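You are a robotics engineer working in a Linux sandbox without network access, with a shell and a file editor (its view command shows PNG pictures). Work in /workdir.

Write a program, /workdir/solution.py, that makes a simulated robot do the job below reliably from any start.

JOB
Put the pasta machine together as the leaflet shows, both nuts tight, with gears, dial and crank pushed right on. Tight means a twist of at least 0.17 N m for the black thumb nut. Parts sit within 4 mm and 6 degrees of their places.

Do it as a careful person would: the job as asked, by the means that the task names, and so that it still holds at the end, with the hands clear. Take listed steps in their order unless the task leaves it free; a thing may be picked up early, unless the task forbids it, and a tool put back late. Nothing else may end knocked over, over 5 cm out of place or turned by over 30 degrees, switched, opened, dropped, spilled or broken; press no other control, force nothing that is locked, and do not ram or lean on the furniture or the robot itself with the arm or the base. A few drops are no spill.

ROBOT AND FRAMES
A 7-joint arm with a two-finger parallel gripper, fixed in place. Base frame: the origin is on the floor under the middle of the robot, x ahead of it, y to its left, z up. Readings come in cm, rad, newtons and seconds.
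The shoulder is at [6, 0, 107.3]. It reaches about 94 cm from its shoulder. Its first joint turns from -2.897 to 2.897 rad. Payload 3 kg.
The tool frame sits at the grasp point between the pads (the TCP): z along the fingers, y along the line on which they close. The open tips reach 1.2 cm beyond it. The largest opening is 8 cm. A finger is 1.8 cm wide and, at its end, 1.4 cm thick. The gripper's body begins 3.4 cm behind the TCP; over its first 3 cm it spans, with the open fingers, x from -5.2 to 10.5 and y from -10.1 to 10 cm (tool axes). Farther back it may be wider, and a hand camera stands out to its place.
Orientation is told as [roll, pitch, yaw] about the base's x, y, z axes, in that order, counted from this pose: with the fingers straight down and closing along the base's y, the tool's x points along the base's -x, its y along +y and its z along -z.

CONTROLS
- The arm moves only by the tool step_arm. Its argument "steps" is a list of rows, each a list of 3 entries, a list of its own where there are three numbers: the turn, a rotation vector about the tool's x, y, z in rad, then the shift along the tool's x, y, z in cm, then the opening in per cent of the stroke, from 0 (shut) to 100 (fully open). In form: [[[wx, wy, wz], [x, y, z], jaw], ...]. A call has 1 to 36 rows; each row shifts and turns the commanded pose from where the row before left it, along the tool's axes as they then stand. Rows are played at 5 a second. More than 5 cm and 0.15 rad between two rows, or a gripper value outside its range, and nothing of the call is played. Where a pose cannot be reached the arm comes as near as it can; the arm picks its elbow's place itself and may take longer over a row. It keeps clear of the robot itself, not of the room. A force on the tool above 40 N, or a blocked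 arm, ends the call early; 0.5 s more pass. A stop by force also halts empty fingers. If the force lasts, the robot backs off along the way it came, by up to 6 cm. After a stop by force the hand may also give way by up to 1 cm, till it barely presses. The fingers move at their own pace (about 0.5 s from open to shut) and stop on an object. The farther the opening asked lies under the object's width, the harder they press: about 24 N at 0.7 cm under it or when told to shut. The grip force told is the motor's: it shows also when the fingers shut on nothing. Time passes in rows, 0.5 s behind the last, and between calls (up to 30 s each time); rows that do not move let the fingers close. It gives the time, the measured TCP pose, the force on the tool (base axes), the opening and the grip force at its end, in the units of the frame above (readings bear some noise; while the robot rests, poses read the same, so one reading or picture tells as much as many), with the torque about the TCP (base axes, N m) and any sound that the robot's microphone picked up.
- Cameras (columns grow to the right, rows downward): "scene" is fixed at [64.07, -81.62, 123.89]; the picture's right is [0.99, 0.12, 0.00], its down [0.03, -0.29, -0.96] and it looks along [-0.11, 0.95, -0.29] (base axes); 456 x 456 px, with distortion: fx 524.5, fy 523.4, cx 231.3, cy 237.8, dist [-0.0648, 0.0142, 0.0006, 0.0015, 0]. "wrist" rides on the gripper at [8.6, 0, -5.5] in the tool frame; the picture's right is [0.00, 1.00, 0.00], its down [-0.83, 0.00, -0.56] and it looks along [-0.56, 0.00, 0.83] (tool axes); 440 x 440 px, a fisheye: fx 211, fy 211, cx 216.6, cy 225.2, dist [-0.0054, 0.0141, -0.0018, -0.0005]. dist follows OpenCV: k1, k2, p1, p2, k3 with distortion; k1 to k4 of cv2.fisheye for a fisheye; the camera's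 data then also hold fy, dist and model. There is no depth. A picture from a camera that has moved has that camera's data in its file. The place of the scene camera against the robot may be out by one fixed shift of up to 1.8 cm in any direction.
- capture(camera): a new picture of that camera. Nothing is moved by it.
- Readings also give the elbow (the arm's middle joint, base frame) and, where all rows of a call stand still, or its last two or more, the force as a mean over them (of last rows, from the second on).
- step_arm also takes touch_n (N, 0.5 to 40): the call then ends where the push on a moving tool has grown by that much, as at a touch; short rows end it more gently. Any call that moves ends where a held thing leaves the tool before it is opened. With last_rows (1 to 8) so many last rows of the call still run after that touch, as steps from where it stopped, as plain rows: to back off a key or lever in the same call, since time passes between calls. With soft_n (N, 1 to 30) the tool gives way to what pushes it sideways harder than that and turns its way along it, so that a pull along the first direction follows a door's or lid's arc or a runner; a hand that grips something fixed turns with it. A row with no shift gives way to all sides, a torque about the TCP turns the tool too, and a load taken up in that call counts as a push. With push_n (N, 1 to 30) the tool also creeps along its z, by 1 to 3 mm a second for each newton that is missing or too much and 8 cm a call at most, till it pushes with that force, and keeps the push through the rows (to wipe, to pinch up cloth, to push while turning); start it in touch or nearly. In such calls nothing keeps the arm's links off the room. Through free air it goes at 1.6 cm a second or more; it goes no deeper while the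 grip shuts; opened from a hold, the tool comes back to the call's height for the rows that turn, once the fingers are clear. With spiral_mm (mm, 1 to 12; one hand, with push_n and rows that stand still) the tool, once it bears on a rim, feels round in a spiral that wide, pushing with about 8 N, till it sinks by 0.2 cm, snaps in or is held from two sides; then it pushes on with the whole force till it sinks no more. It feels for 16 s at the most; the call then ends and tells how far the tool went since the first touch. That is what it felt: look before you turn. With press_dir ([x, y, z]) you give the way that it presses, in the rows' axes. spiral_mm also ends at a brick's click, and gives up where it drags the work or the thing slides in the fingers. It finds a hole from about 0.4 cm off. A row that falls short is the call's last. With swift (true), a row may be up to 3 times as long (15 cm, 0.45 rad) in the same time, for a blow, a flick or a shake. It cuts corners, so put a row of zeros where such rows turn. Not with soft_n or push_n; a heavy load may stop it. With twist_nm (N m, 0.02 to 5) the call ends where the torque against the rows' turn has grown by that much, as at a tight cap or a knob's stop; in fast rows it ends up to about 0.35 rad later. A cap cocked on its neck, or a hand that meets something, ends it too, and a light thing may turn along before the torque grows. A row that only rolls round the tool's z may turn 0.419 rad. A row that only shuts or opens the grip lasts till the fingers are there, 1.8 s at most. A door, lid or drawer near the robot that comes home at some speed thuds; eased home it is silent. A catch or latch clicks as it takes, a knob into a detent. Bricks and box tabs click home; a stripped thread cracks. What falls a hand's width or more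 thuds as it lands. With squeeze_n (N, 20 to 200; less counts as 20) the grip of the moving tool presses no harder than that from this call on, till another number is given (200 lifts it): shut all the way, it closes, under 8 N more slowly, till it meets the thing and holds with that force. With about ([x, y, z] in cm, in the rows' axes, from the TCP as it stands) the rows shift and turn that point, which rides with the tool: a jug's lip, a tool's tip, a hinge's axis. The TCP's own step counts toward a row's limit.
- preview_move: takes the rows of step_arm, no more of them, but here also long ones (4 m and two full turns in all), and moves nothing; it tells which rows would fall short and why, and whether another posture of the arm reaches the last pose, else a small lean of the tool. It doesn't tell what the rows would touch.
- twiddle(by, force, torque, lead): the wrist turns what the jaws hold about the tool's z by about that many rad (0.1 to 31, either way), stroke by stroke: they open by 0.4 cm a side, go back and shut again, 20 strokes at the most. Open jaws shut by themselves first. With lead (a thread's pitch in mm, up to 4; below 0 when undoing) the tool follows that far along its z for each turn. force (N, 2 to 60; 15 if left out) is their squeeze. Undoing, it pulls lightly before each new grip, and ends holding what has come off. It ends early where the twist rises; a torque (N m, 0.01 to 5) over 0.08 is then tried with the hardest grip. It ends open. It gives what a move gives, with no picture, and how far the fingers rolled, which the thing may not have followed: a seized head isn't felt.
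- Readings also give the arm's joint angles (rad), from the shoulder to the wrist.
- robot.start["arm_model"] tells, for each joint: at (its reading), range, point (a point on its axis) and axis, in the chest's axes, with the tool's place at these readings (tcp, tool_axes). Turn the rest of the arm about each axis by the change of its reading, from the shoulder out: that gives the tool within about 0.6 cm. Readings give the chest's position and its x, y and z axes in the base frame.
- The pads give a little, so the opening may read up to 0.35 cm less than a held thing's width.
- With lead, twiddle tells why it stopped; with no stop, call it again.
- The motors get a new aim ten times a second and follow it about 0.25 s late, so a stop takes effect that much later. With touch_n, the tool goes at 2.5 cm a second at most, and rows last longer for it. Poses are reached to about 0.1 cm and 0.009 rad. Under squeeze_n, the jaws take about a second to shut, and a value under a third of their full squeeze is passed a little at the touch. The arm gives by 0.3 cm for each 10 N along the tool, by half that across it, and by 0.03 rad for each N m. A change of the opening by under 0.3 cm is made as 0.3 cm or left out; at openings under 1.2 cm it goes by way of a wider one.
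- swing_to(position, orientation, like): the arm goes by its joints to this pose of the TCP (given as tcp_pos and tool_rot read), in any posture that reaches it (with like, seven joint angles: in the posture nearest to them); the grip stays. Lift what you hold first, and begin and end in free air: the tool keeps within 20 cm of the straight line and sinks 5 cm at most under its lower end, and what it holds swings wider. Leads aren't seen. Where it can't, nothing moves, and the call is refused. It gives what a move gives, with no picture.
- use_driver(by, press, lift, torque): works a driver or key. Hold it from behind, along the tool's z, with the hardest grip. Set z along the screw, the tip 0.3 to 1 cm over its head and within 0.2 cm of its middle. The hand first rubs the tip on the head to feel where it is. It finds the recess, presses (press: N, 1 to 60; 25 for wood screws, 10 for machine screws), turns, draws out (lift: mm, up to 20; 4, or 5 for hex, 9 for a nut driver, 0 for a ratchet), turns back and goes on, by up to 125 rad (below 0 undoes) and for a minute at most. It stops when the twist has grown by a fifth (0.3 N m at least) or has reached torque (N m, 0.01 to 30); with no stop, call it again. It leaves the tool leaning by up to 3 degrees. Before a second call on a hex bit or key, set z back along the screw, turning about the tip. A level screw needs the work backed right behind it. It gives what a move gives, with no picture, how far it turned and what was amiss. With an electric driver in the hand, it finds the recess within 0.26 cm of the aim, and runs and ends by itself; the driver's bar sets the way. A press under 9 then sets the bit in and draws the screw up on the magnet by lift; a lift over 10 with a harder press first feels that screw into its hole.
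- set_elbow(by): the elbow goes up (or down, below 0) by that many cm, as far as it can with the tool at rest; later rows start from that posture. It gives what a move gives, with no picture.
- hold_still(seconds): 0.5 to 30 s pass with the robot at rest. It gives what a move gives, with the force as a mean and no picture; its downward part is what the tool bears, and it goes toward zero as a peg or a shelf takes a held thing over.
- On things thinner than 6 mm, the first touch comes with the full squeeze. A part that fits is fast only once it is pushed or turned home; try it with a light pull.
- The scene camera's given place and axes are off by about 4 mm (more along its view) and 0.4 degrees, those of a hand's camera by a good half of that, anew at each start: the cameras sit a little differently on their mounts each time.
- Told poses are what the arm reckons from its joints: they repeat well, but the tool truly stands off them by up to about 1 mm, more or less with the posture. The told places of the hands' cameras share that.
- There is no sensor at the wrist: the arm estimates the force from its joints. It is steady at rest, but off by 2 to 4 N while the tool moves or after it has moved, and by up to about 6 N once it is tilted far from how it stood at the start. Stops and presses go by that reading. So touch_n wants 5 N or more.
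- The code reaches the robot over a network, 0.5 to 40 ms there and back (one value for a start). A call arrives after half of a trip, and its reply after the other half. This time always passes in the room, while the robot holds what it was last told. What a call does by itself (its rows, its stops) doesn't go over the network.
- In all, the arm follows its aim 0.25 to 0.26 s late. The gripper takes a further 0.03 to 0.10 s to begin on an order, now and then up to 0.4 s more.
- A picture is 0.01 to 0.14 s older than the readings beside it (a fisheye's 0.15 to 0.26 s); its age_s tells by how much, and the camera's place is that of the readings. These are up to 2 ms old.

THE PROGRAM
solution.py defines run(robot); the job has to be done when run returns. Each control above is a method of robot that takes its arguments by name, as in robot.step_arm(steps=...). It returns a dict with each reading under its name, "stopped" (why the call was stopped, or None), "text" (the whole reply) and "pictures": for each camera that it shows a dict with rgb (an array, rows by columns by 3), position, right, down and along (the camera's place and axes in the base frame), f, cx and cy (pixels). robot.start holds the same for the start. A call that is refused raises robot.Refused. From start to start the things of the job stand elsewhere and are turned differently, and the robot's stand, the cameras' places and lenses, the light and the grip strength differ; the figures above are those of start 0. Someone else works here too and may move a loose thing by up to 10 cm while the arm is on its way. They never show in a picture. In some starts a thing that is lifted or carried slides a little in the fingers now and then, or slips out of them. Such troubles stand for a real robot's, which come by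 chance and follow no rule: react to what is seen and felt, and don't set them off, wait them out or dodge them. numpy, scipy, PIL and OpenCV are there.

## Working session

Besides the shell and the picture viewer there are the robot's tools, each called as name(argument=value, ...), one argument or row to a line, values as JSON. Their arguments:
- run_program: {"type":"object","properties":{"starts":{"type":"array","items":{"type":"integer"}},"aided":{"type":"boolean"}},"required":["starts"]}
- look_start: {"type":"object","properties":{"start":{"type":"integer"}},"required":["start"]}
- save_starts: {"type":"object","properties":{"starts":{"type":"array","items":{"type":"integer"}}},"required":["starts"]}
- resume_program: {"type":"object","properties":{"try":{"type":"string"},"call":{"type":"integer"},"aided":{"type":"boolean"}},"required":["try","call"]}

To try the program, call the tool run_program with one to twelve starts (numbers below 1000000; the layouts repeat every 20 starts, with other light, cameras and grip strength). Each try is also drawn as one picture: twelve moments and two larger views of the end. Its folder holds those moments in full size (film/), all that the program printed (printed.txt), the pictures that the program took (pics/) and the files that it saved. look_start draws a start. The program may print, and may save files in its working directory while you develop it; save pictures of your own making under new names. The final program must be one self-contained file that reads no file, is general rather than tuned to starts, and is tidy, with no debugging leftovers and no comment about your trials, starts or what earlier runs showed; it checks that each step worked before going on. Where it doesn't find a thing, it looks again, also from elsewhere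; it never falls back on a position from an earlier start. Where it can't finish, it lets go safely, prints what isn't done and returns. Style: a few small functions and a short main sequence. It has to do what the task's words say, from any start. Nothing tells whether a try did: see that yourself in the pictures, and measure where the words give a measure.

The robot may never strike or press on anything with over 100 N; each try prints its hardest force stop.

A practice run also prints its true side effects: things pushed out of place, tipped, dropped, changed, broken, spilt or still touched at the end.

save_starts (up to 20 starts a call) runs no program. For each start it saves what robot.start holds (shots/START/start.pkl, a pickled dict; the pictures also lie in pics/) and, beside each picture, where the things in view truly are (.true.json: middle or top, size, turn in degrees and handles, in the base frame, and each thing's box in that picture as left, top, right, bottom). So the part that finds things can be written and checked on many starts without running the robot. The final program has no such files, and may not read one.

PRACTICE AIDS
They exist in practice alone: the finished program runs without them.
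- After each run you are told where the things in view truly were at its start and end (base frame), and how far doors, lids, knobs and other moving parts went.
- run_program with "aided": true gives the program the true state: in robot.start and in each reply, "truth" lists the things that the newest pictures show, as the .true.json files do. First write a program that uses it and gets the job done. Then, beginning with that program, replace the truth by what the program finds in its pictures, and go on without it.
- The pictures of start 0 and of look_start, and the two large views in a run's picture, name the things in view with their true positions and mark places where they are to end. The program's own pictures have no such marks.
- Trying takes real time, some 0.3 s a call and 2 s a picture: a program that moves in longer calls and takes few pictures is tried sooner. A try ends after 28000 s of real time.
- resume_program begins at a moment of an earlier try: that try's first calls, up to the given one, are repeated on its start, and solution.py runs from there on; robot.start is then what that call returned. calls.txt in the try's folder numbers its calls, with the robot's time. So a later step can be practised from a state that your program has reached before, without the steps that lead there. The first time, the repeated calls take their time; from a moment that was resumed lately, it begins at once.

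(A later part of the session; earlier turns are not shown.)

```bash
cd /workdir; cat src/c_see.py src/d_find.py
```

```text
# ---------------------------------------------------------------- seeing

MOUNT = pose((8.567, 0, -5.46), np.array([[0, 1, 0], unit(np.array([-0.827, 0, -0.562])),
                                          unit(np.array([-0.562, 0, 0.827]))]).T)


def ramp(value, zero, one):
    return np.clip((value - zero) / (one - zero), 0, 1)


class View:
    """A picture of the wrist camera, with the poses of the tool and the camera."""

    def __init__(self, picture, width, mount):
        self.rgb = picture["rgb"].astype(np.float32)
        self.focal = np.array([picture["f"], picture["fy"]])
        self.middle = np.array([picture["cx"], picture["cy"]])
        self.bend = np.r_[picture["dist"][::-1], 1]
        axes = Rotation.from_matrix(np.transpose([picture["right"], picture["down"], picture["along"]]))
        self.tool = pose(picture["position"], axes.as_matrix()) @ inv(MOUNT)
        self.camera = self.tool @ mount
        self.hand = Thing(Kind("hand", "", hand(round(max(0, width - 0.1), 1), False)), self.tool)

    @property
    def eye(self):
        return self.camera[:3, 3]

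    def project(self, points):
        local = (points - self.eye) @ self.camera[:3, :3]
        angle = np.arctan2(norm(local[..., :2], axis=-1), local[..., 2])
        return unit(local[..., :2]) * (angle * np.polyval(self.bend, angle ** 2))[..., None] * self.focal + self.middle

    @cached_property
    def colours(self):
        """For each colour how surely each pixel has it, judged against the wood in the picture."""
        rgb = cv2.GaussianBlur(self.rgb, (0, 0), 0.6) + 3
        red, green, blue = rgb.transpose(2, 0, 1)
        wood = (red > 1.6 * blue) & (green > 0.55 * red) & (green > 1.2 * blue) & (red > 90)
        lit = wood & (red > 0.65 * np.percentile(red[wood], 95)) if wood.any() else ~wood
        red, green, blue = np.log(rgb / np.median(rgb[lit], 0)).transpose(2, 0, 1)
        greenish, bluish = green - red, blue - green
        neutral = ramp(greenish, -0.3, -0.1) * ramp(greenish, 0.55, 0.4)
        grey, black = ramp(bluish, 0.1, 0.25) * neutral, ramp(bluish - red, 0.6, 0.9) * neutral
        return {"red": ramp(greenish, -0.1, -0.35) * ramp(bluish, -0.3, -0.1), "blue": ramp(greenish, 0.35, 0.55),
                "black": np.maximum(black, 0.6 * grey * ramp(red, 0, -0.2)), "grey": grey * ramp(red, -0.9, -0.6),
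                "white": grey * ramp(red, -0.45, -0.2), "brass": ramp(bluish, -0.15, -0.4),
                "yellow": ramp(1.5 * greenish - bluish, 0.12, 0.3), "plain": np.maximum(black, grey), "light": rgb.mean(-1),
                "wood": ramp(abs(bluish - 0.05), 0.25, 0.15) * neutral * ramp(red, -0.8, -0.6)}

    def sample(self, pixels, colour=None):
        image = self.colours[colour] if colour else self.rgb
        return cv2.remap(image, pixels.astype(np.float32), None, cv2.INTER_CUBIC)

    def covers(self, pixels):
        return (norm(pixels - self.middle, axis=-1) < 218) & (np.abs(pixels - 220).max(-1) < 214)

    def sees(self, points, others):
        """Which points are in the picture and not behind the hand or other things."""
        keep = self.covers(self.project(points))
        sights = points - self.eye
        for other in [self.hand, *others]:
            offset = other.place - self.eye
            miss = offset - sights * np.clip(sights @ offset / dot(sights, sights), 0, 1)[:, None]
            near, back = keep & (norm(miss, axis=1) < other.shape.radius), inv(other.pose)
            if near.any():
                keep[near] = ~other.shape.hides(apply(back, self.eye), apply(back, points[near]))
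        return keep

    def outline(self, shape, place, others):
        points, tangents, rim = shape.outline(apply(inv(place), self.eye))
        keep = self.sees(apply(place, points), others)
        return points[keep], tangents[keep], rim[keep]

    def edges(self, points, tangents, reach):
        """Pixel offsets to the picture's nearest edges, their change with each point, and their weights."""
        pixels = self.project(points)
        along = unit(self.project(points + 0.05 * tangents) - pixels)
        across = along[:, ::-1] * (1, -1)
        slopes = np.stack([dot(self.project(points + axis / 1000) - pixels, across) for axis in (X, Y, Z)], 1) * 1000
        steps = np.arange(-round(3 * reach) - 2, round(3 * reach) + 3) / 2
        profile = sum(self.sample((pixels + k * along)[:, None] + steps[:, None] * across[:, None]) for k in (-1, 0, 1))
        change = norm(profile[:, 2:] - profile[:, :-2], axis=2) / 3
        before, peak, after, steps = change[:, :-2], change[:, 1:-1], change[:, 2:], steps[2:-2]
        merit = ((peak >= before) & (peak > after)) * np.sqrt(peak) * np.exp(-(steps / reach) ** 2)
        best = np.arange(len(merit)), merit.argmax(1)
        before, peak, after = before[best], peak[best], after[best]
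        offsets = steps[best[1]] + np.clip((before - after) / np.minimum(before - 2 * peak + after, -1e-6), -1, 1) / 4
        return offsets, slopes, (merit[best] > 0) * peak ** 2 / (peak ** 2 + 144) / (1 + (2.5 * offsets / reach) ** 2) ** 2


def outlines(views, shape, place, others):
    pairs = [(view, view.outline(shape, place, others)) for view in views]
    return [(view, outline) for view, outline in pairs if len(outline[0]) > 8]


def edge_terms(view, outline, place, reach, *bases):
    """Edge offsets and weights of a placed outline, with their change under a small motion in each basis."""
    points = apply(place, outline[0])
    offsets, slopes, weights = view.edges(points, outline[1] @ place[:3, :3].T, reach)
    columns = [part @ basis[:3, :3] for basis in bases for part in (slopes, np.cross(points - basis[:3, 3], slopes))]
    return np.hstack(columns), offsets, weights


def solve(terms, stiffness, drift):
    """One weighted least-squares step, held back toward zero drift."""
    change, offsets, weights = (np.concatenate(each) for each in zip(*terms))
    weighted = change.T * weights / 3
    return np.linalg.solve(weighted @ change + np.diag(stiffness), weighted @ offsets - stiffness * drift)


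def fit(shape, start, views, others, spread, reach=0.5, basis=None):
    """Lays a shape's edges on the pictures. Returns its pose and the share of its silhouette that is seen.

    The spread is how far the start may be off: three shifts and three turns, in the basis.
    """
    basis = pose(start[:3, 3]) if basis is None else basis
    place, drift, seen = start, np.zeros(6), []
    for step, share in enumerate(np.linspace(1, 0, 8)):
        seen = seen if step % 4 else outlines(views, shape, place, others)
        if not seen:
            return start, 0.0
        pixels = [reach * view.focal[0] / norm(view.eye - start[:3, 3]) for view, _ in seen]
        terms = [edge_terms(view, outline, place, 1.5 * max(1, far / 1.5) ** share, basis)
                 for (view, outline), far in zip(seen, pixels)]
        drift += solve(terms, np.array(spread, float) ** -2, drift)
        place = basis @ turn(drift[3:], drift[:3]) @ inv(basis) @ start
    rims = np.concatenate([outline[2] for _, outline in seen])
    change, _, weights = (np.concatenate(each)[rims] for each in zip(*terms))
    facing = unit(change[:, :3] @ basis[:2, :3].T)
    return place, np.trace(np.linalg.solve(facing.T @ facing + 2 * np.eye(2), facing.T * (weights > 0.12) @ facing)) / 2


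def refit(thing, views, others, spread, slides, basis=None):
    """Follows a thing that may have moved: fits it from where it was and from slides off that, while they help."""
    basis = thing.pose if basis is None else basis
    thing.pose, thing.score = fit(thing.shape, thing.pose, views, others, spread, 0.3, basis)
    for _ in range(5):
        results = []
        for slide in [sign * move for move in np.diag(slides) if move.any() for sign in (1, -1)]:
            start = basis @ turn(slide[3:], slide[:3]) @ inv(basis) @ thing.pose
            place, score = fit(thing.shape, start, views, others, np.maximum(spread, abs(slide) / 2), 0.4, basis)
            results.append((score - (0.12 if slide[3:].any() else 0.07), score, place))
        merit, score, place = max(results, key=lambda result: result[0])
        if merit < thing.score:
            break
        thing.pose, thing.score = place, score


def calibrate(place, views):
    """Finds the frame's pose and the camera's true mount together. Returns how well each view agrees, and the two."""
    mount = MOUNT
    for reach in np.geomspace(18, 1.5, 30):
        for view in views:
            view.camera = view.tool @ mount
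        terms = [edge_terms(view, outline, place, reach, place, view.camera)
                 for view, outline in outlines(views, FRAME.shape, place, [])]
        error = inv(MOUNT) @ mount
        drift = np.r_[0, 0, place[2, 3] - TABLE, tipping(Z, place[:3, 2]) @ place[:3, :3], -error[:3, 3], -rotvec(error)]
        step = solve(terms, np.array([2, 2, 0.1, 0.003, 0.003, 0.2, 0.3, 0.3, 0.45] + [0.007] * 3) ** -2, drift)
        place, mount = place @ turn(step[3:6], step[:3]), mount @ turn(-step[9:], -step[6:9])
    return [fit(FRAME.shape, place, [view], [], [1e-3] * 6, 0.1)[1] for view in views], place, mount


# ---------------------------------------------------------------- finding

CELL = 0.25


class Chart:
    """The colours of a square of the table from above, blended from views; near views count most."""

    def __init__(self, views, centre, half, floor=TABLE):
        steps = np.arange(-half, half, CELL)
        self.views, self.floor = views, floor
        self.grid = np.stack(np.meshgrid(centre[0] + steps, centre[1] + steps, floor + 2), -1)[:, :, 0]
        self.pixels = [view.project(self.grid) for view in views]
        rays = [self.grid - view.eye for view in views]
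        weights = np.array([view.covers(pixels) * (unit(ray) @ view.tool[:3, 2] > 0.4) * (30 / norm(ray, axis=-1)) ** 8
                            for view, pixels, ray in zip(views, self.pixels, rays)], np.float32)
        self.weights = weights / (weights.sum(0) + 1e-6)

    def __getitem__(self, colour):
        return sum(weight * view.sample(pixels, colour)
                   for view, pixels, weight in zip(self.views, self.pixels, self.weights))

    @cached_property
    def on_table(self):
        """Which cells lie within the outline of the wood."""
        wood = cv2.morphologyEx((self["wood"] > 0.5).astype(np.uint8), cv2.MORPH_OPEN, np.ones((9, 9)))
        patches = cv2.findContours(wood, cv2.RETR_EXTERNAL, cv2.CHAIN_APPROX_SIMPLE)[0]
        large = [patch for patch in patches if cv2.contourArea(patch) > max(map(cv2.contourArea, patches)) / 8]
        return cv2.fillConvexPoly(wood, cv2.convexHull(np.vstack(large)), 1) if large else wood + 1


def footprint(pieces, corner, size):
    """Convex pieces as seen from above, in a square of cells that begins at the corner."""
    inside = np.zeros((size, size), np.uint8)
    for piece in pieces:
        cv2.fillConvexPoly(inside, cv2.convexHull(((piece[:, :2] - corner) / CELL * 16).astype(np.int32)), 1, shift=4)
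    return inside


def template(shape, attitude):
    """A filter that answers to a shape's footprint in one colour, with other colours round it."""
    half = int(shape.radius / CELL) + 8
    inside = footprint([piece @ attitude[:3, :3].T for piece in shape.pieces], -half * CELL, 2 * half + 1)
    gap = cv2.distanceTransform(1 - inside, cv2.DIST_L2, 3) * CELL
    around = (gap > 0.5) & (gap < 1.4)
    return (inside / inside.sum() - around / around.sum()).astype(np.float32)


def resting(kind, up, heading, place):
    """The kind's pose on a level surface at the place."""
    attitude = turn(Z * heading) @ turn(tipping(up, Z))
    return pose(place - Z * apply(attitude, kind.shape.corners)[:, 2].min()) @ attitude


def guesses(kind, up, chart, others, count):
    """Yields the poses at which the kind's footprint matches the chart best."""
    colours = chart[kind.colour]
    headings = np.linspace(0, 2 * np.pi, 8 * int(2 + kind.shape.radius), endpoint=False)
    matches = np.array([cv2.filter2D(colours, -1, template(kind.shape, resting(kind, up, heading, 0)))
                        for heading in headings])
    known = [apply(other.pose, piece) for other in others for piece in other.shape.pieces]
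    taken = footprint([piece for piece in known if piece[:, 2].max() > chart.floor + 1.5], chart.grid[0, 0, :2], len(colours))
    merit = matches.max(0) * chart.on_table * (1 - 0.65 * cv2.dilate(taken, np.ones((3, 3))))
    while count and merit.max() > 0.15:
        peak = np.unravel_index(merit.argmax(), merit.shape)
        merit[norm(chart.grid - chart.grid[peak], axis=-1) < 2.5] = 0
        starts = [resting(kind, up, headings[matches[:, peak[0], peak[1]].argmax()] + extra, chart.grid[peak] + (lift - 2) * Z)
                  for extra in np.arange(0, 6.2, np.pi / 2 if kind.shape.radius < 3 else np.pi)
                  for lift in ([0] if kind is FRAME else [0.2, kind.base or 1.2])]
        if all(overlap(Thing(kind, starts[-1]), other) < 0.5 for other in others):
            count -= 1
            yield starts


def nearest(views, place, count=3):
    seeing = [view for view in views if view.covers(view.project(place))]
    return sorted(seeing, key=lambda view: norm(view.eye - place))[:count]


def tint(thing, views, others):
    """The share of a thing's picture that has its colour."""
    points = apply(thing.pose, np.vstack([0.3 * piece.mean(0) + 0.7 * piece for piece in thing.shape.pieces]))
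    shares = [view.sample(view.project(points)[None], thing.kind.colour)[0][view.sees(points, others)] for view in views]
    return np.concatenate([[0], *shares]).mean()


def overlap(one, two):
    """How deep two things reach into each other (negative: the gap between them)."""
    gap = norm(one.place - two.place) - one.shape.radius - two.shape.radius
    if gap > 1:
        return -gap
    return max(a.shape.depth(apply(inv(a.pose) @ b.pose, b.shape.skin)).max() for a, b in ((one, two), (two, one)))


def on_wood(thing, views):
    """The share of a ring round a thing that shows bare wood."""
    ring = apply(pose(np.r_[thing.place[:2], BOARD]), rod(Z, [0], thing.shape.radius + 1))
    return np.mean([view.sample(view.project(ring)[None], "wood") for view in views] or [0])


def examine(kind, start, views, others, facing):
    """Fits a part near a pose and scores it; it scores more the more it lies as it usually does."""
    views, rise = nearest(views, start[:3, 3]), Thing(kind, start).bottom - TABLE - kind.base
    lean = 0.15 if kind.shape.radius < 5 else 0.02
    spread = [0.5, 0.5, 0.5, lean, lean, 0.15]
    if level := kind.base and abs(rise) < 0.25 and start[2, 2] > 0.999:
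        start, spread[2:5] = pose(-rise * Z) @ start, (0.06, 0.004, 0.004)
    thing = Thing(kind, *fit(kind.shape, start, views, others, spread, 0.6))
    on_frame = any(other.kind is FRAME and norm((other.place - thing.place)[:2]) < 11 for other in others)
    thing.score *= min(1, 0.3 + 1.4 * tint(thing, views, others)) * min(1, 0.5 + 0.3 * on_frame + 1.5 * on_wood(thing, views))
    thing.score += 0.12 * level - max(0, TABLE - 0.2 - thing.bottom) - 0.02 * norm(tipping(thing.pose[2, :3], Z))
    thing.score -= 0.06 * (1 - thing.pose[:3, 0] @ facing) * (kind in LAID_OUT)
    return thing


def best(things):
    return max(things, key=lambda thing: thing.score)


def polish(thing, views, others, facing):
    """Fits again from poses round the thing's, for as long as that helps."""
    for step in (1.2, 0.5):
        for _ in range(3):
            moves = [move for way in (X, Y, Z, -X, -Y, -Z)
                     for move in (pose(step * way), turn(way * step / (1 + thing.shape.radius)))]
            starts = [thing.pose] + [thing.pose @ move for move in moves]
            before, thing = thing.score, best([thing] + [examine(thing.kind, start, views, others, facing)
                                                         for start in starts])
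            if thing.score < before + 0.04:
                break
    return thing


def apart(thing, others):
    return all(overlap(thing, other) < 0.15 and norm(thing.place - other.place) > 1.5 for other in others)


def winners(matches, count, views, others, facing):
    """Polishes the best matches and picks good ones that lie apart from each other and from all known things."""
    found, matches = [], sorted((thing for thing in matches if thing.score > 0.15), key=lambda thing: -thing.score)
    while len(found) < count and matches:
        rivals = [polish(thing, views, others + found, facing) for thing in matches[:4] if thing.score > matches[0].score - 0.25]
        good = [thing for thing in rivals if thing.score > 0.33 and apart(thing, others + found)]
        found += [best(good)] if good else []
        matches = [thing for thing in matches if apart(thing, found)] if good else matches[len(rivals):]
    return found


def search(kind, chart, others, facing, count=1, hints=(), enough=1):
    """The best matches for a kind in the chart. While they are poor, it tries again from shifted guesses."""
    groups = [starts for up in kind.ups for starts in guesses(kind, up, chart, others, count + 3)] + [[hint] for hint in hints]
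    found = []
    for shifts in ([0 * X], rod(Z, [0], 0.9)[::4]):
        matches = [best(examine(kind, pose(shift) @ start, chart.views, others, facing) for start, shift in product(starts, shifts))
                   for starts in groups]
        found = winners(found + matches, count, chart.views, others, facing)
        if sum(thing.score > 0.68 for thing in found) >= enough:
            break
    return found


def find_leaflet(chart, frame, parts):
    """The leaflet as an obstacle: a wall that leans back from the near edge of the largest white sheet."""
    local = apply(inv(frame.pose), chart.grid)
    paper = ((chart["white"] > 0.5) & (local[..., 1] > 10) & (abs(local[..., 0]) < 50)).astype(np.uint8)
    for part in parts:
        paper[norm(chart.grid - part.place, axis=-1) < part.shape.radius + 1.5] = 0
    sheets = cv2.findContours(cv2.morphologyEx(paper, cv2.MORPH_CLOSE, np.ones((5, 5))), cv2.RETR_EXTERNAL, 2)[0]
    if not sheets or max(map(cv2.contourArea, sheets)) * CELL ** 2 < 250:
        return []
    columns, rows = cv2.approxPolyDP(cv2.convexHull(max(sheets, key=cv2.contourArea)), 6, True)[:, 0].T
    corners = chart.grid[rows, columns] * (1, 1, 0) + Z * TABLE
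    a, b = max(zip(corners, np.roll(corners, -1, 0)), key=lambda edge: (edge[1] - edge[0]) @ frame.pose[:3, 0])
    wall = np.vstack([box(norm(b - a) / 2 + 1, (0, 25), (0, 0.1)), box(norm(b - a) / 2 + 1, (16, 25), (28, 29))])
    return [Thing(Kind("leaflet", "white", Solid(wall, spacing=0.5)),
                  turn(Z * np.arctan2(*(b - a)[1::-1]), (a + b) / 2))]


def find_spots(chart, things):
    """Bare, level places on the table between the things, at an easy reach; the best first."""
    disc = cv2.getStructuringElement(cv2.MORPH_ELLIPSE, (33, 33))
    light = cv2.GaussianBlur(np.log(chart["light"] + 10), (0, 0), 1)
    roughness = cv2.dilate(np.hypot(*np.gradient(light)), disc)
    bare = cv2.erode(cv2.GaussianBlur(chart["wood"], (0, 0), 2), disc)
    hull = ConvexHull(np.vstack([apply(thing.pose, thing.shape.corners) for thing in things])[:, :2])
    outside = (chart.grid[..., :2] @ hull.equations[:, :2].T + hull.equations[:, 2]).max(-1)
    cost = 15 * roughness - bare + abs(norm(chart.grid[..., :2] - SHOULDER[:2], axis=-1) - 48) / 40 + 9 * (outside > 0)
    spots = []
    for _ in range(5):
        spots.append(chart.grid[np.unravel_index(cost.argmin(), cost.shape)] * (1, 1, 0) + TABLE * Z)
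        cost[norm(chart.grid - spots[-1], axis=-1) < 7] = np.inf
    return spots
```

```bash
cd /workdir; cat dev/t15.py dev/lib.py dev/hooks.py dev/x2.py dev/resume.sh dev/build.sh dev/sum.sh; ls runs
```

```text
exec(open('/workdir/dev/lib.py').read())
lean=lambda T:np.degrees(np.arccos(min(1,-T[2,2])))
def chain(b,p,step):
    out=[]; t0=time.time()
    for _ in range(4):
        if r:=b.plan_seat(p,step): out.append('SEAT w%.1f %.0f>%.0f'%(r.grip.width,lean(r.start@r.grip.tool),lean(r.end@r.grip.tool))); break
        r=b.plan_detour(p,step)
        if not r: out.append('NONE'); break
        out.append('w%.1f %.0f>%.0f t%.0f'%(r.grip.width,lean(r.start@r.grip.tool),lean(r.end@r.grip.tool),np.degrees(Thing(p.kind,r.end).tilt))); b.homes.append(Thing(p.kind,p.pose)); p.pose=r.end
    return ' | '.join(out)+' %.0fs'%(time.time()-t0)
if __name__=='__main__':
  for run,tag in (('026_start28',11),('026_start39',11),('026_start61',11),('026_start31',4)):
    b=load_state('runs/'+run,tag); step=STEPS[tag]; p=[t for t in b.loose if t.kind is step.kind][0]; place=np.r_[p.place[:2],TABLE]; H=list(b.homes)
    for h in range(0,360,90):
        b.homes=list(H); p.pose=resting(p.kind,X,h*DEGREE+.3,place); print(run,h,chain(b,p,step),flush=True)
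    b.homes=list(H); p.pose=resting(p.kind,-Z,.3,place); print(run,'upside',chain(b,p,step),flush=True)
import glob,pickle,time,sys
for _f in sorted(glob.glob('/workdir/src/[a-y]_*.py')): exec(compile(open(_f).read(),_f,'exec'))
np.set_printoptions(suppress=True,precision=3,linewidth=170)
def sheet(ims,cols,out='/workdir/v/a.png'):
    ims=list(ims)
    while len(ims)%cols: ims.append(ims[0]*0)
    cv2.imwrite(out,np.vstack([np.hstack(ims[j:j+cols]) for j in range(0,len(ims),cols)])[...,::-1])
exec(open('/workdir/dev/draw.py').read())
KINDS={'pasta machine frame':FRAME,'flour catcher':CATCHER,'roller wiper':WIPER,'pasta roller':ROLLER,'roller cover':COVER,'feed hopper':HOPPER,'brass gear':GEAR,'thickness dial':DIAL,'pasta crank':CRANK,'lower bearing':LOWER,'upper bearing':UPPER}
def truth_things(T):
    out=[]
    for t in T:
        k=KINDS.get(t['name'])
        if k is None: continue
        yaw=t['yaw']+{ROLLER:90,GEAR:180,DIAL:180,CRANK:90}.get(k,0)
        P=turn(Z*yaw*DEGREE,t['centre'])@pose({FRAME:(0,0,-6.1),CATCHER:(0,.3,-1.3),CRANK:(0,-2.4,0)}.get(k,(0,0,0)))
        th=Thing(k,P); th.tilt=t['tilt']; out.append(th)
    return out
def why(p,ends,way,obs,F,steepest=1.15):
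    import collections
    floor=min(BOARD,apply(p.pose,p.shape.corners)[:,2].min())
    for label,places,w,fl in (('take',p.pose@np.array(p.kind.twins),3*Z,floor),('leave',np.array(ends),way,TABLE)):
        rows=[]
        for gi,g in enumerate(grips(p.kind)):
            for P in places:
                T=P@g.tool; lean=np.degrees(np.arccos(np.clip(-T[2,2],-1,1)))
                if lean<62: rows.append((lean+g.cost*30,gi,T,g))
        rows.sort(key=lambda r:r[0]); out=[]
        for c,gi,T,g in rows[:why.n]:
            e=effort(T); L=inv(F)@T; worst=min([(room(T,g.width,w,[o],fl-9),o.kind.name[:5]) for o in obs]+[(room(T,g.width,w,[],fl),'floor')])
            out.append('g%d l%s c%s e%.1f %.2f %s'%(gi,np.degrees(np.arcsin(-L[:2,2])).round().astype(int),L[:2,0].round().astype(int),e,*worst))
        print('   ',label,'; '.join(out))
why.n=8
def load_views(run):
    D=pickle.load(open(run+'/views.pkl','rb'))
    return {n:View(p,w,D['mount']) for n,p,w,t in D['views']},{n:t for n,p,w,t in D['views']},D
ALLK={k.name:k for k in [FRAME,*LAID_OUT,*STREWN]}
def load_state(run,tag):
    S=pickle.load(open(run+'/states.pkl','rb'))[tag]
    dec=lambda e:Thing(ALLK[e[0]] if e[2] is None else Kind(e[0],'',Solid(*e[2],spacing=.5)),e[1])
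    b=Fitter.__new__(Fitter); b.homes=[dec(e) for e in S.get("homes",[])]; b.spots=S.get("spots",[]); b.level=S.get("level"); b.surveys=1; b.frame=Thing(FRAME,S['frame']); b.mounted,b.loose,b.fixed=([dec(e) for e in S[k]] for k in ('mounted','loose','fixed'))
    b.stands=[t for t in b.fixed if t.kind.name=='stand']; b.leaflet=[t for t in b.fixed if t.kind.name!='stand']; b.misses=[]
    return b
from scipy.spatial import cKDTree
def dimfit(build,params,groups,free=None,iters=8,spread=(.3,.3,.3,.01,.01,.03),prior=.15,reach0=3):
    "groups: [views,pose,others]; refines params (dict) and poses"
    names=list(free or params); P=dict(params); spread=np.array(spread)
    starts=[g[1].copy() for g in groups]
    for it in range(iters):
        S=build(**P); tree=cKDTree(np.hstack([S.edges[0],abs(S.edges[1])*3,(S.edges[2]+S.edges[3])*.3])); D=[]
        for n in names:
            S2=build(**{**P,n:P[n]+.004}); t2=cKDTree(np.hstack([S2.edges[0],abs(S2.edges[1])*3,(S2.edges[2]+S2.edges[3])*.3]))
            d=S2.edges[0][t2.query(tree.data)[1]]-S.edges[0]; d-=S.edges[1]*dot(d,S.edges[1])[:,None]; d[norm(d,axis=1)>.012]=0; D.append(d/.004)
        D=np.array(D); pt=cKDTree(S.edges[0]); N=len(names)+6*len(groups); H=np.zeros((N,N)); g=np.zeros(N); k=len(names); W=[]
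        for gi,(views,T,others) in enumerate(groups):
            idx=np.r_[0:k,k+6*gi:k+6*gi+6]
            for v,o in outlines(views,S,T,others):
                pts=apply(T,o[0]); off,sl,w=v.edges(pts,o[1]@T[:3,:3].T,max(1.5,reach0*(1-it/(iters-2)))); sl_l=sl@T[:3,:3]
                J=np.hstack([(D[:,pt.query(o[0])[1]]*sl_l).sum(-1).T,sl_l,np.cross(o[0],sl_l)])
                H[np.ix_(idx,idx)]+=J.T*w@J/3; g[idx]+=J.T*w@off/3; W.append(w.mean())
            M=inv(starts[gi])@T; H[idx[k:],idx[k:]]+=spread**-2; g[idx[k:]]-=np.r_[M[:3,3],rotvec(M)]/spread**2
        H[range(k),range(k)]+=prior**-2; g[:k]-=np.array([P[n]-params[n] for n in names])/prior**2
        x=np.linalg.solve(H,g)
        for n,d in zip(names,x): P[n]+=d
        for gi,G in enumerate(groups): s=x[k+6*gi:k+6*gi+6]; G[1]=G[1]@turn(s[3:],s[:3])
    sd=np.sqrt(np.diag(inv(H)))
    print(' '.join('%s=%.3f(%.3f)'%(n,P[n],s) for n,s in zip(names,sd)),'w %.3f'%np.mean(W)); return P
def allstates(run): return pickle.load(open(run+'/states.pkl','rb'))
def topview(b,run=None,out=None,half=55,extra=()):
    "chart of the first survey with known things drawn"
    V,T,D=load_views(run); S=allstates(run); n0=S[min(S)]['call']; views=[V[n] for n in sorted(V) if n<n0][-10:]
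    ch=Chart(views,b.frame.place,half,TABLE-1.2); im=np.ascontiguousarray(sum(w[...,None]*v.sample(p) for v,p,w in zip(ch.views,ch.pixels,ch.weights)).clip(0,255).astype(np.uint8))
    px=lambda P:((np.asarray(P)[...,:2]-ch.grid[0,0,:2])/CELL).astype(np.int32)
    for t in b.others()+b.fixed+list(extra):
        for pc in t.shape.pieces: cv2.polylines(im,[cv2.convexHull(px(apply(t.pose,pc)))],True,(0,255,0) if t not in b.fixed else (255,0,255),1)
    for i,s in enumerate(b.spots): cv2.putText(im,str(i),tuple(map(int,px(s)+(-4,-4))),0,.4,(0,0,255),1,bottomLeftOrigin=True)
    return im[::-1]
import pickle,time,traceback
np.set_printoptions(suppress=True,precision=2,linewidth=200)
LOG=open('log.txt','w'); NCALL=[0]; VIEWS=[]; PICS=[]
def log(*a): print(*a,file=LOG,flush=True)
class Spy:
    def __init__(s,r): s.r=r; s.start=r.start; s.Refused=r.Refused; s.truth=r.start.get('truth')
    def __getattr__(s,n):
        def call(**k):
            d=getattr(s.r,n)(**k); NCALL[0]+=1
            if d.get('truth'): s.truth=d['truth']
            if n=='capture': VIEWS.append((NCALL[0],{a:b for a,b in d['pictures']['wrist'].items()},s.width,d.get('truth')))
            elif n=='step_arm':
                s.width=d['width']; snd=[x for x in d['text'].split('\n') if 'sound' in x.lower() or 'heard' in x.lower()]
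                log('   %d t%.0f'%(NCALL[0],d['clock']),len(k['steps']),k.get('touch_n','spiral' if 'spiral_mm' in k else ''),np.array(d['tcp_pos']),'F',np.array(d['contact_force']),'w',d['width'],d['grasp_force'],(d['stopped'] or '')[:70],*snd,'q',np.array(d['joint angles']),*[x[:260] for x in d['text'].split('\n') if 'short' in x])
            elif n=='hold_still': s.width=d['width']
            else: s.width=d.get('width',s.width); log('   %d t%.0f'%(NCALL[0],d['clock']),n,np.array(d['tcp_pos']),np.array(k.get('position',0)),d['stopped'],'q',np.array(d['joint angles']))
            return d
        return call
    width=8
def wrap(cls,name,after):
    f=getattr(cls,name)
    def g(self,*a,**k):
        r=f(self,*a,**k); after(self,r,*a,**k); return r
    setattr(cls,name,g)
def ang(M): return np.degrees(rotvec(M)).round(1)
def snap(view,P,half,items,others,text): PICS.append(picture(view,P,half,items,others,320,'%d %s'%(NCALL[0],text)))
LAST=[None]
wrap(Arm,'look',lambda s,r:LAST.__setitem__(0,r))
def _track(s,r,views):
    part=s.held
    L=inv(s.frame.pose)@part.pose
    log(' track',part.kind.name,L[:3,3],tilt(part,L),'hold',s.hold[:3,3],'frame',s.frame.place,'sc %.2f %.2f'%(part.score,s.frame.score))
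    snap(LAST[0],part.place,part.shape.radius*.8+2.5,[(part.shape,part.pose),(FRAME.shape,s.frame.pose)],s.mounted,'track')
wrap(Fitter,'track',_track)
def _loc(s,r,part):
    log(' locate',part.kind.name,part.place,'sc %.2f'%part.score,'tilt',np.degrees(np.arccos(part.pose[2,2].clip(-1,1))).round())
    snap(r[-1],part.place,part.shape.radius+1.5,[(part.shape,part.pose)],[],'locate')
wrap(Bench,'locate',_loc)
def _plan(s,r,part,step,o=None):
    if o: return
    if r is None: return log(' plan NONE',part.kind.name)
    a,L=r.start@r.grip.tool,inv(s.frame.pose)@r.end@r.grip.tool
    log(' plan',part.kind.name,'w',r.grip.width,'tcp in part',r.grip.tool[:3,3],'picktilt %.0f room %.2f'%(np.degrees(np.arccos(min(1,-a[2,2]))),r.room),'lean',np.degrees(np.arcsin(-L[:2,2])).round(),'cam',L[:2,0].round(),'end',(inv(s.frame.pose)@r.end)[:3,3])
wrap(Fitter,'plan_seat',_plan)
wrap(Bench,'survey',lambda s,r:log(' survey',[(t.kind.name[:5],round(float(t.score),2)) for t in s.loose],len(s.leaflet)))
wrap(Bench,'find_frame',lambda s,r:log(' frame',s.frame.place,ang(s.frame.pose),'D',(inv(MOUNT)@s.arm.mount)[:3,3]))
def dump(bench):
    for i in range(0,len(PICS),20):
        ims=PICS[i:i+20]; ims+=[ims[0]*0]*(-len(ims)%5)
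        cv2.imwrite('sheet%d.jpg'%(i//20),np.vstack([np.hstack(ims[j:j+5]) for j in range(0,len(ims),5)])[...,::-1])
    pickle.dump(dict(views=VIEWS,mount=bench.arm.mount,frame=bench.frame and bench.frame.pose),open('views.pkl','wb'))
ALLK={k.name:k for k in [FRAME,*LAID_OUT,*STREWN]}
def checkpoint(b,tag):
    b.arm.read(b.arm.robot.hold_still(seconds=0.5))
    enc=lambda t:(t.kind.name,t.pose,None if t.kind.name in ALLK else t.shape.pieces)
    STATES[tag]=dict(call=NCALL[0],frame=b.frame.pose,mounted=[enc(t) for t in b.mounted],loose=[enc(t) for t in b.loose],fixed=[enc(t) for t in b.stands+b.leaflet],mount=b.arm.mount,bias=b.arm.bias,opening=b.arm.opening,level=b.level,homes=[enc(t) for t in b.homes],spots=b.spots,surveys=b.tours)
    pickle.dump(STATES,open('states.pkl','wb')); log('CHECKPOINT',tag,NCALL[0])
STATES={}
def restore(b,S):
    dec=lambda e:Thing(ALLK[e[0]] if e[2] is None else Kind(e[0],'',Solid(*e[2],spacing=.5)),e[1])
    b.frame=Thing(FRAME,S['frame']); b.mounted,b.loose,fx=([dec(e) for e in S[k]] for k in ('mounted','loose','fixed')); b.stands=[t for t in fx if t.kind.name=='stand']; b.leaflet=[t for t in fx if t.kind.name!='stand']
    b.arm.mount,b.arm.bias,b.arm.opening=S['mount'],S['bias'],S['opening']; b.arm.read(b.arm.robot.start); NCALL[0]=S['call']; b.level=S.get('level',74.5); b.homes=[dec(e) for e in S.get('homes',[])]; b.spots=S.get('spots',[]); b.tours=S.get('surveys',1)
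def truth(b,name):
    T=b.arm.robot.truth or []; f=[t for t in T if t['name']=='pasta machine frame']
    if not f: return ''
    F=turn(Z*f[0]['yaw']*DEGREE,f[0]['centre'])@pose((0,0,-6.1))
    if F[:3,0]@b.frame.pose[:3,0]<0: F=F@turn(Z*np.pi)
    return 'TRUE frame %s %s | '%(f[0]['centre'][:2],f[0]['yaw'])+'; '.join('%s y%.0f t%s'%(apply(inv(F),t['centre']).round(2),t['yaw']-f[0]['yaw'],t['tilt']) for t in T if (name if name=='pasta roller' else name.split()[-1]) in t['name'] and norm(apply(inv(F),t['centre']))<19)

def tilt(part,L): return min((ang(L@t) for t in part.kind.twins),key=norm)
def _insp(s,r,part,step):
    log(' INSPECT',part.kind.name,'off',s.offset(part,step),tilt(part,inv(s.frame.pose)@part.pose),'sc %.2f %.2f'%(part.score,s.frame.score),s.frame.place,truth(s,part.kind.name))
    snap(LAST[0],part.place,part.shape.radius*.8+2.5,[(part.shape,part.pose)],s.others(part),'inspect')
wrap(Bench,'inspect',_insp)
wrap(Fitter,'lacking',lambda s,r,*a:log(' lacking %.2f'%r))
MISS=[]
def _read(s,r,reply,aim=None):
    if aim is not None and not r: MISS.append(np.r_[s.tool[:3,3]-aim[:3,3],ang(s.tool@inv(aim))])
wrap(Arm,'read',_read)

_init=Setback.__init__
def _sb(self,*a):
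    _init(self,*a); log(' SETBACK',*a)
    if LAST[0] is not None: PICS.append(cv2.putText(cv2.resize(LAST[0].rgb.astype(np.uint8),(320,320)),'%d SETBACK'%NCALL[0],(4,15),0,.5,(255,255,0),1))
Setback.__init__=_sb
wrap(Fitter,'put_down',lambda s,r,end:log(' put_down',end[:3,3],'up',end[2,:3]))
ATTEMPTS=5

wrap(Bench,'seek',lambda s,r,kind:log(' seek',[(t.place,round(float(t.score),2)) for t in s.loose if t.kind is kind]))
def _det(s,r,part,step):
    if r is None: return log(' detour NONE')
    lean=lambda T:np.degrees(np.arccos(min(1,-T[2,2])))
    log(' detour w',r.grip.width,'tilt %.0f->%.0f lean %.0f->%.0f'%(np.degrees(part.tilt),np.degrees(Thing(part.kind,r.end).tilt),lean(r.start@r.grip.tool),lean(r.end@r.grip.tool)),r.end[:3,3])
wrap(Fitter,'plan_detour',_det)
def _mt(s,r): log(' TWIST %.2f w%.2f'%(r,s.width))
wrap(Arm,'mean_twist',_mt)
_jaws=Arm.jaws; EXTRA=[1]
def jaws(s,o):
    if o==3.6 and EXTRA[0] and getattr(s,'lastmt',0)>0.28:
        EXTRA[0]=0; log(' TWIST extra'); p=polar(s.tool)[3]
        if p<0: _jaws(s,3.6); s.roll(p-3.3); _jaws(s,0)
        s.mean_twist(); s.roll(0.8); s.mean_twist()
    _jaws(s,o)
Arm.jaws=jaws
wrap(Arm,'mean_twist',lambda s,r:setattr(s,'lastmt',r))
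def run(robot):
    b=Fitter(Spy(robot)); first=0
    try:
        if 'RESUME' in globals(): first=RESUME[0]; restore(b,RESUME[1])
        else: assert b.attempt(b.find_frame) and b.attempt(b.survey)
        for i,step in list(enumerate(STEPS+STEPS[-5:]))[first:]:
            checkpoint(b,i); log('STEP',i,step.kind.name,'real %.0f cpu %.0f'%(time.time()-T0,time.process_time()))
            assert b.attempt(partial(b.install if i<17 else b.review,step))
        b.withdraw(); log('DONE'); print('DONE')
    except Exception: log(traceback.format_exc()[-600:]); print(traceback.format_exc()[-100:])
    dump(b)
T0=time.time()
#!/bin/bash
# usage: resume.sh rundir tag extra... : builds with a restored state
cd /workdir; python3 - "$1" "$2" <<'P' > dev/_state.py
import pickle,sys,base64
S=pickle.load(open(sys.argv[1]+'/states.pkl','rb'))[int(sys.argv[2])]
print("import base64\nRESUME=(%s,pickle.loads(base64.b64decode(%r)))"%(sys.argv[2],base64.b64encode(pickle.dumps(S))))
print('call',S['call'],file=sys.stderr)
P
shift 2; dev/build.sh dev/draw.py dev/hooks.py dev/_state.py "$@"
#!/bin/bash
# usage: build.sh [extra files...]
cd /workdir; cat src/[a-y]_*.py "$@" > solution.py; python3 -m py_compile solution.py
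#!/bin/bash
# short digest of runs
for R in "$@"; do echo "== $R"; python3 - $R/log.txt <<'P'
import sys,re
out=[]
for l in open(sys.argv[1]):
    l=l.strip()
    if l.startswith('STEP'): w=l.split(); out.append('\n'*(len(out)>0 and 0)+'|%s'%w[1]); last=l
    elif l.startswith('SETBACK'): out.append('\n  !'+re.sub(r'; the commanded.*','',l[8:70]))
    elif l.startswith('INSPECT'):
        o=[float(x) for x in re.search(r'off \[([^]]*)\]',l).group(1).split()]; s=re.search(r'sc (\S+) (\S+)',l).groups()
        n=sum(x*x for x in o)**.5
        out.append('%.2f'%n if n<.25 and min(map(float,s))>.5 else '(%s sc%s/%s)'%(','.join('%.2f'%x for x in o),*s))
    elif l.startswith('TWIST'): out.append('T'+l.split()[1])
    elif ' spiral ' in l: out.append('spiral')
    elif l.startswith(('put_down','plan NONE','DONE')) or 'Error' in l: out.append('<'+l[:60]+'>')
    elif l.startswith('survey'): out.append('<survey %d min %.2f>'%(l.count("', "),min(map(float,re.findall(r"', ([\d.]+)\)",l)),default=0)))
    elif 'heard' in l and 'left the tool' not in l: out.append('<'+l[l.index('heard'):]+'>')
print(*out); print(last if 'last' in dir() else '')
P
done
002_start1
003_start14
004_start14
005_start14
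006_start14
007_start12
008_start17
009_start0
009_start1
009_start10
009_start11
009_start13
009_start15
009_start16
009_start19
009_start2
009_start5
009_start6
009_start8
010_start3
011_start23
012_start23
013_start23
014_start23
015_start23
016_start23
017_start23
018_start22
018_start24
019_start22
020_start22
020_start25
021_start22
022_start22
023_start25
023_start30
023_start41
023_start56
024_start41
025_start41
026_start26
026_start28
026_start31
026_start39
026_start45
026_start61
```

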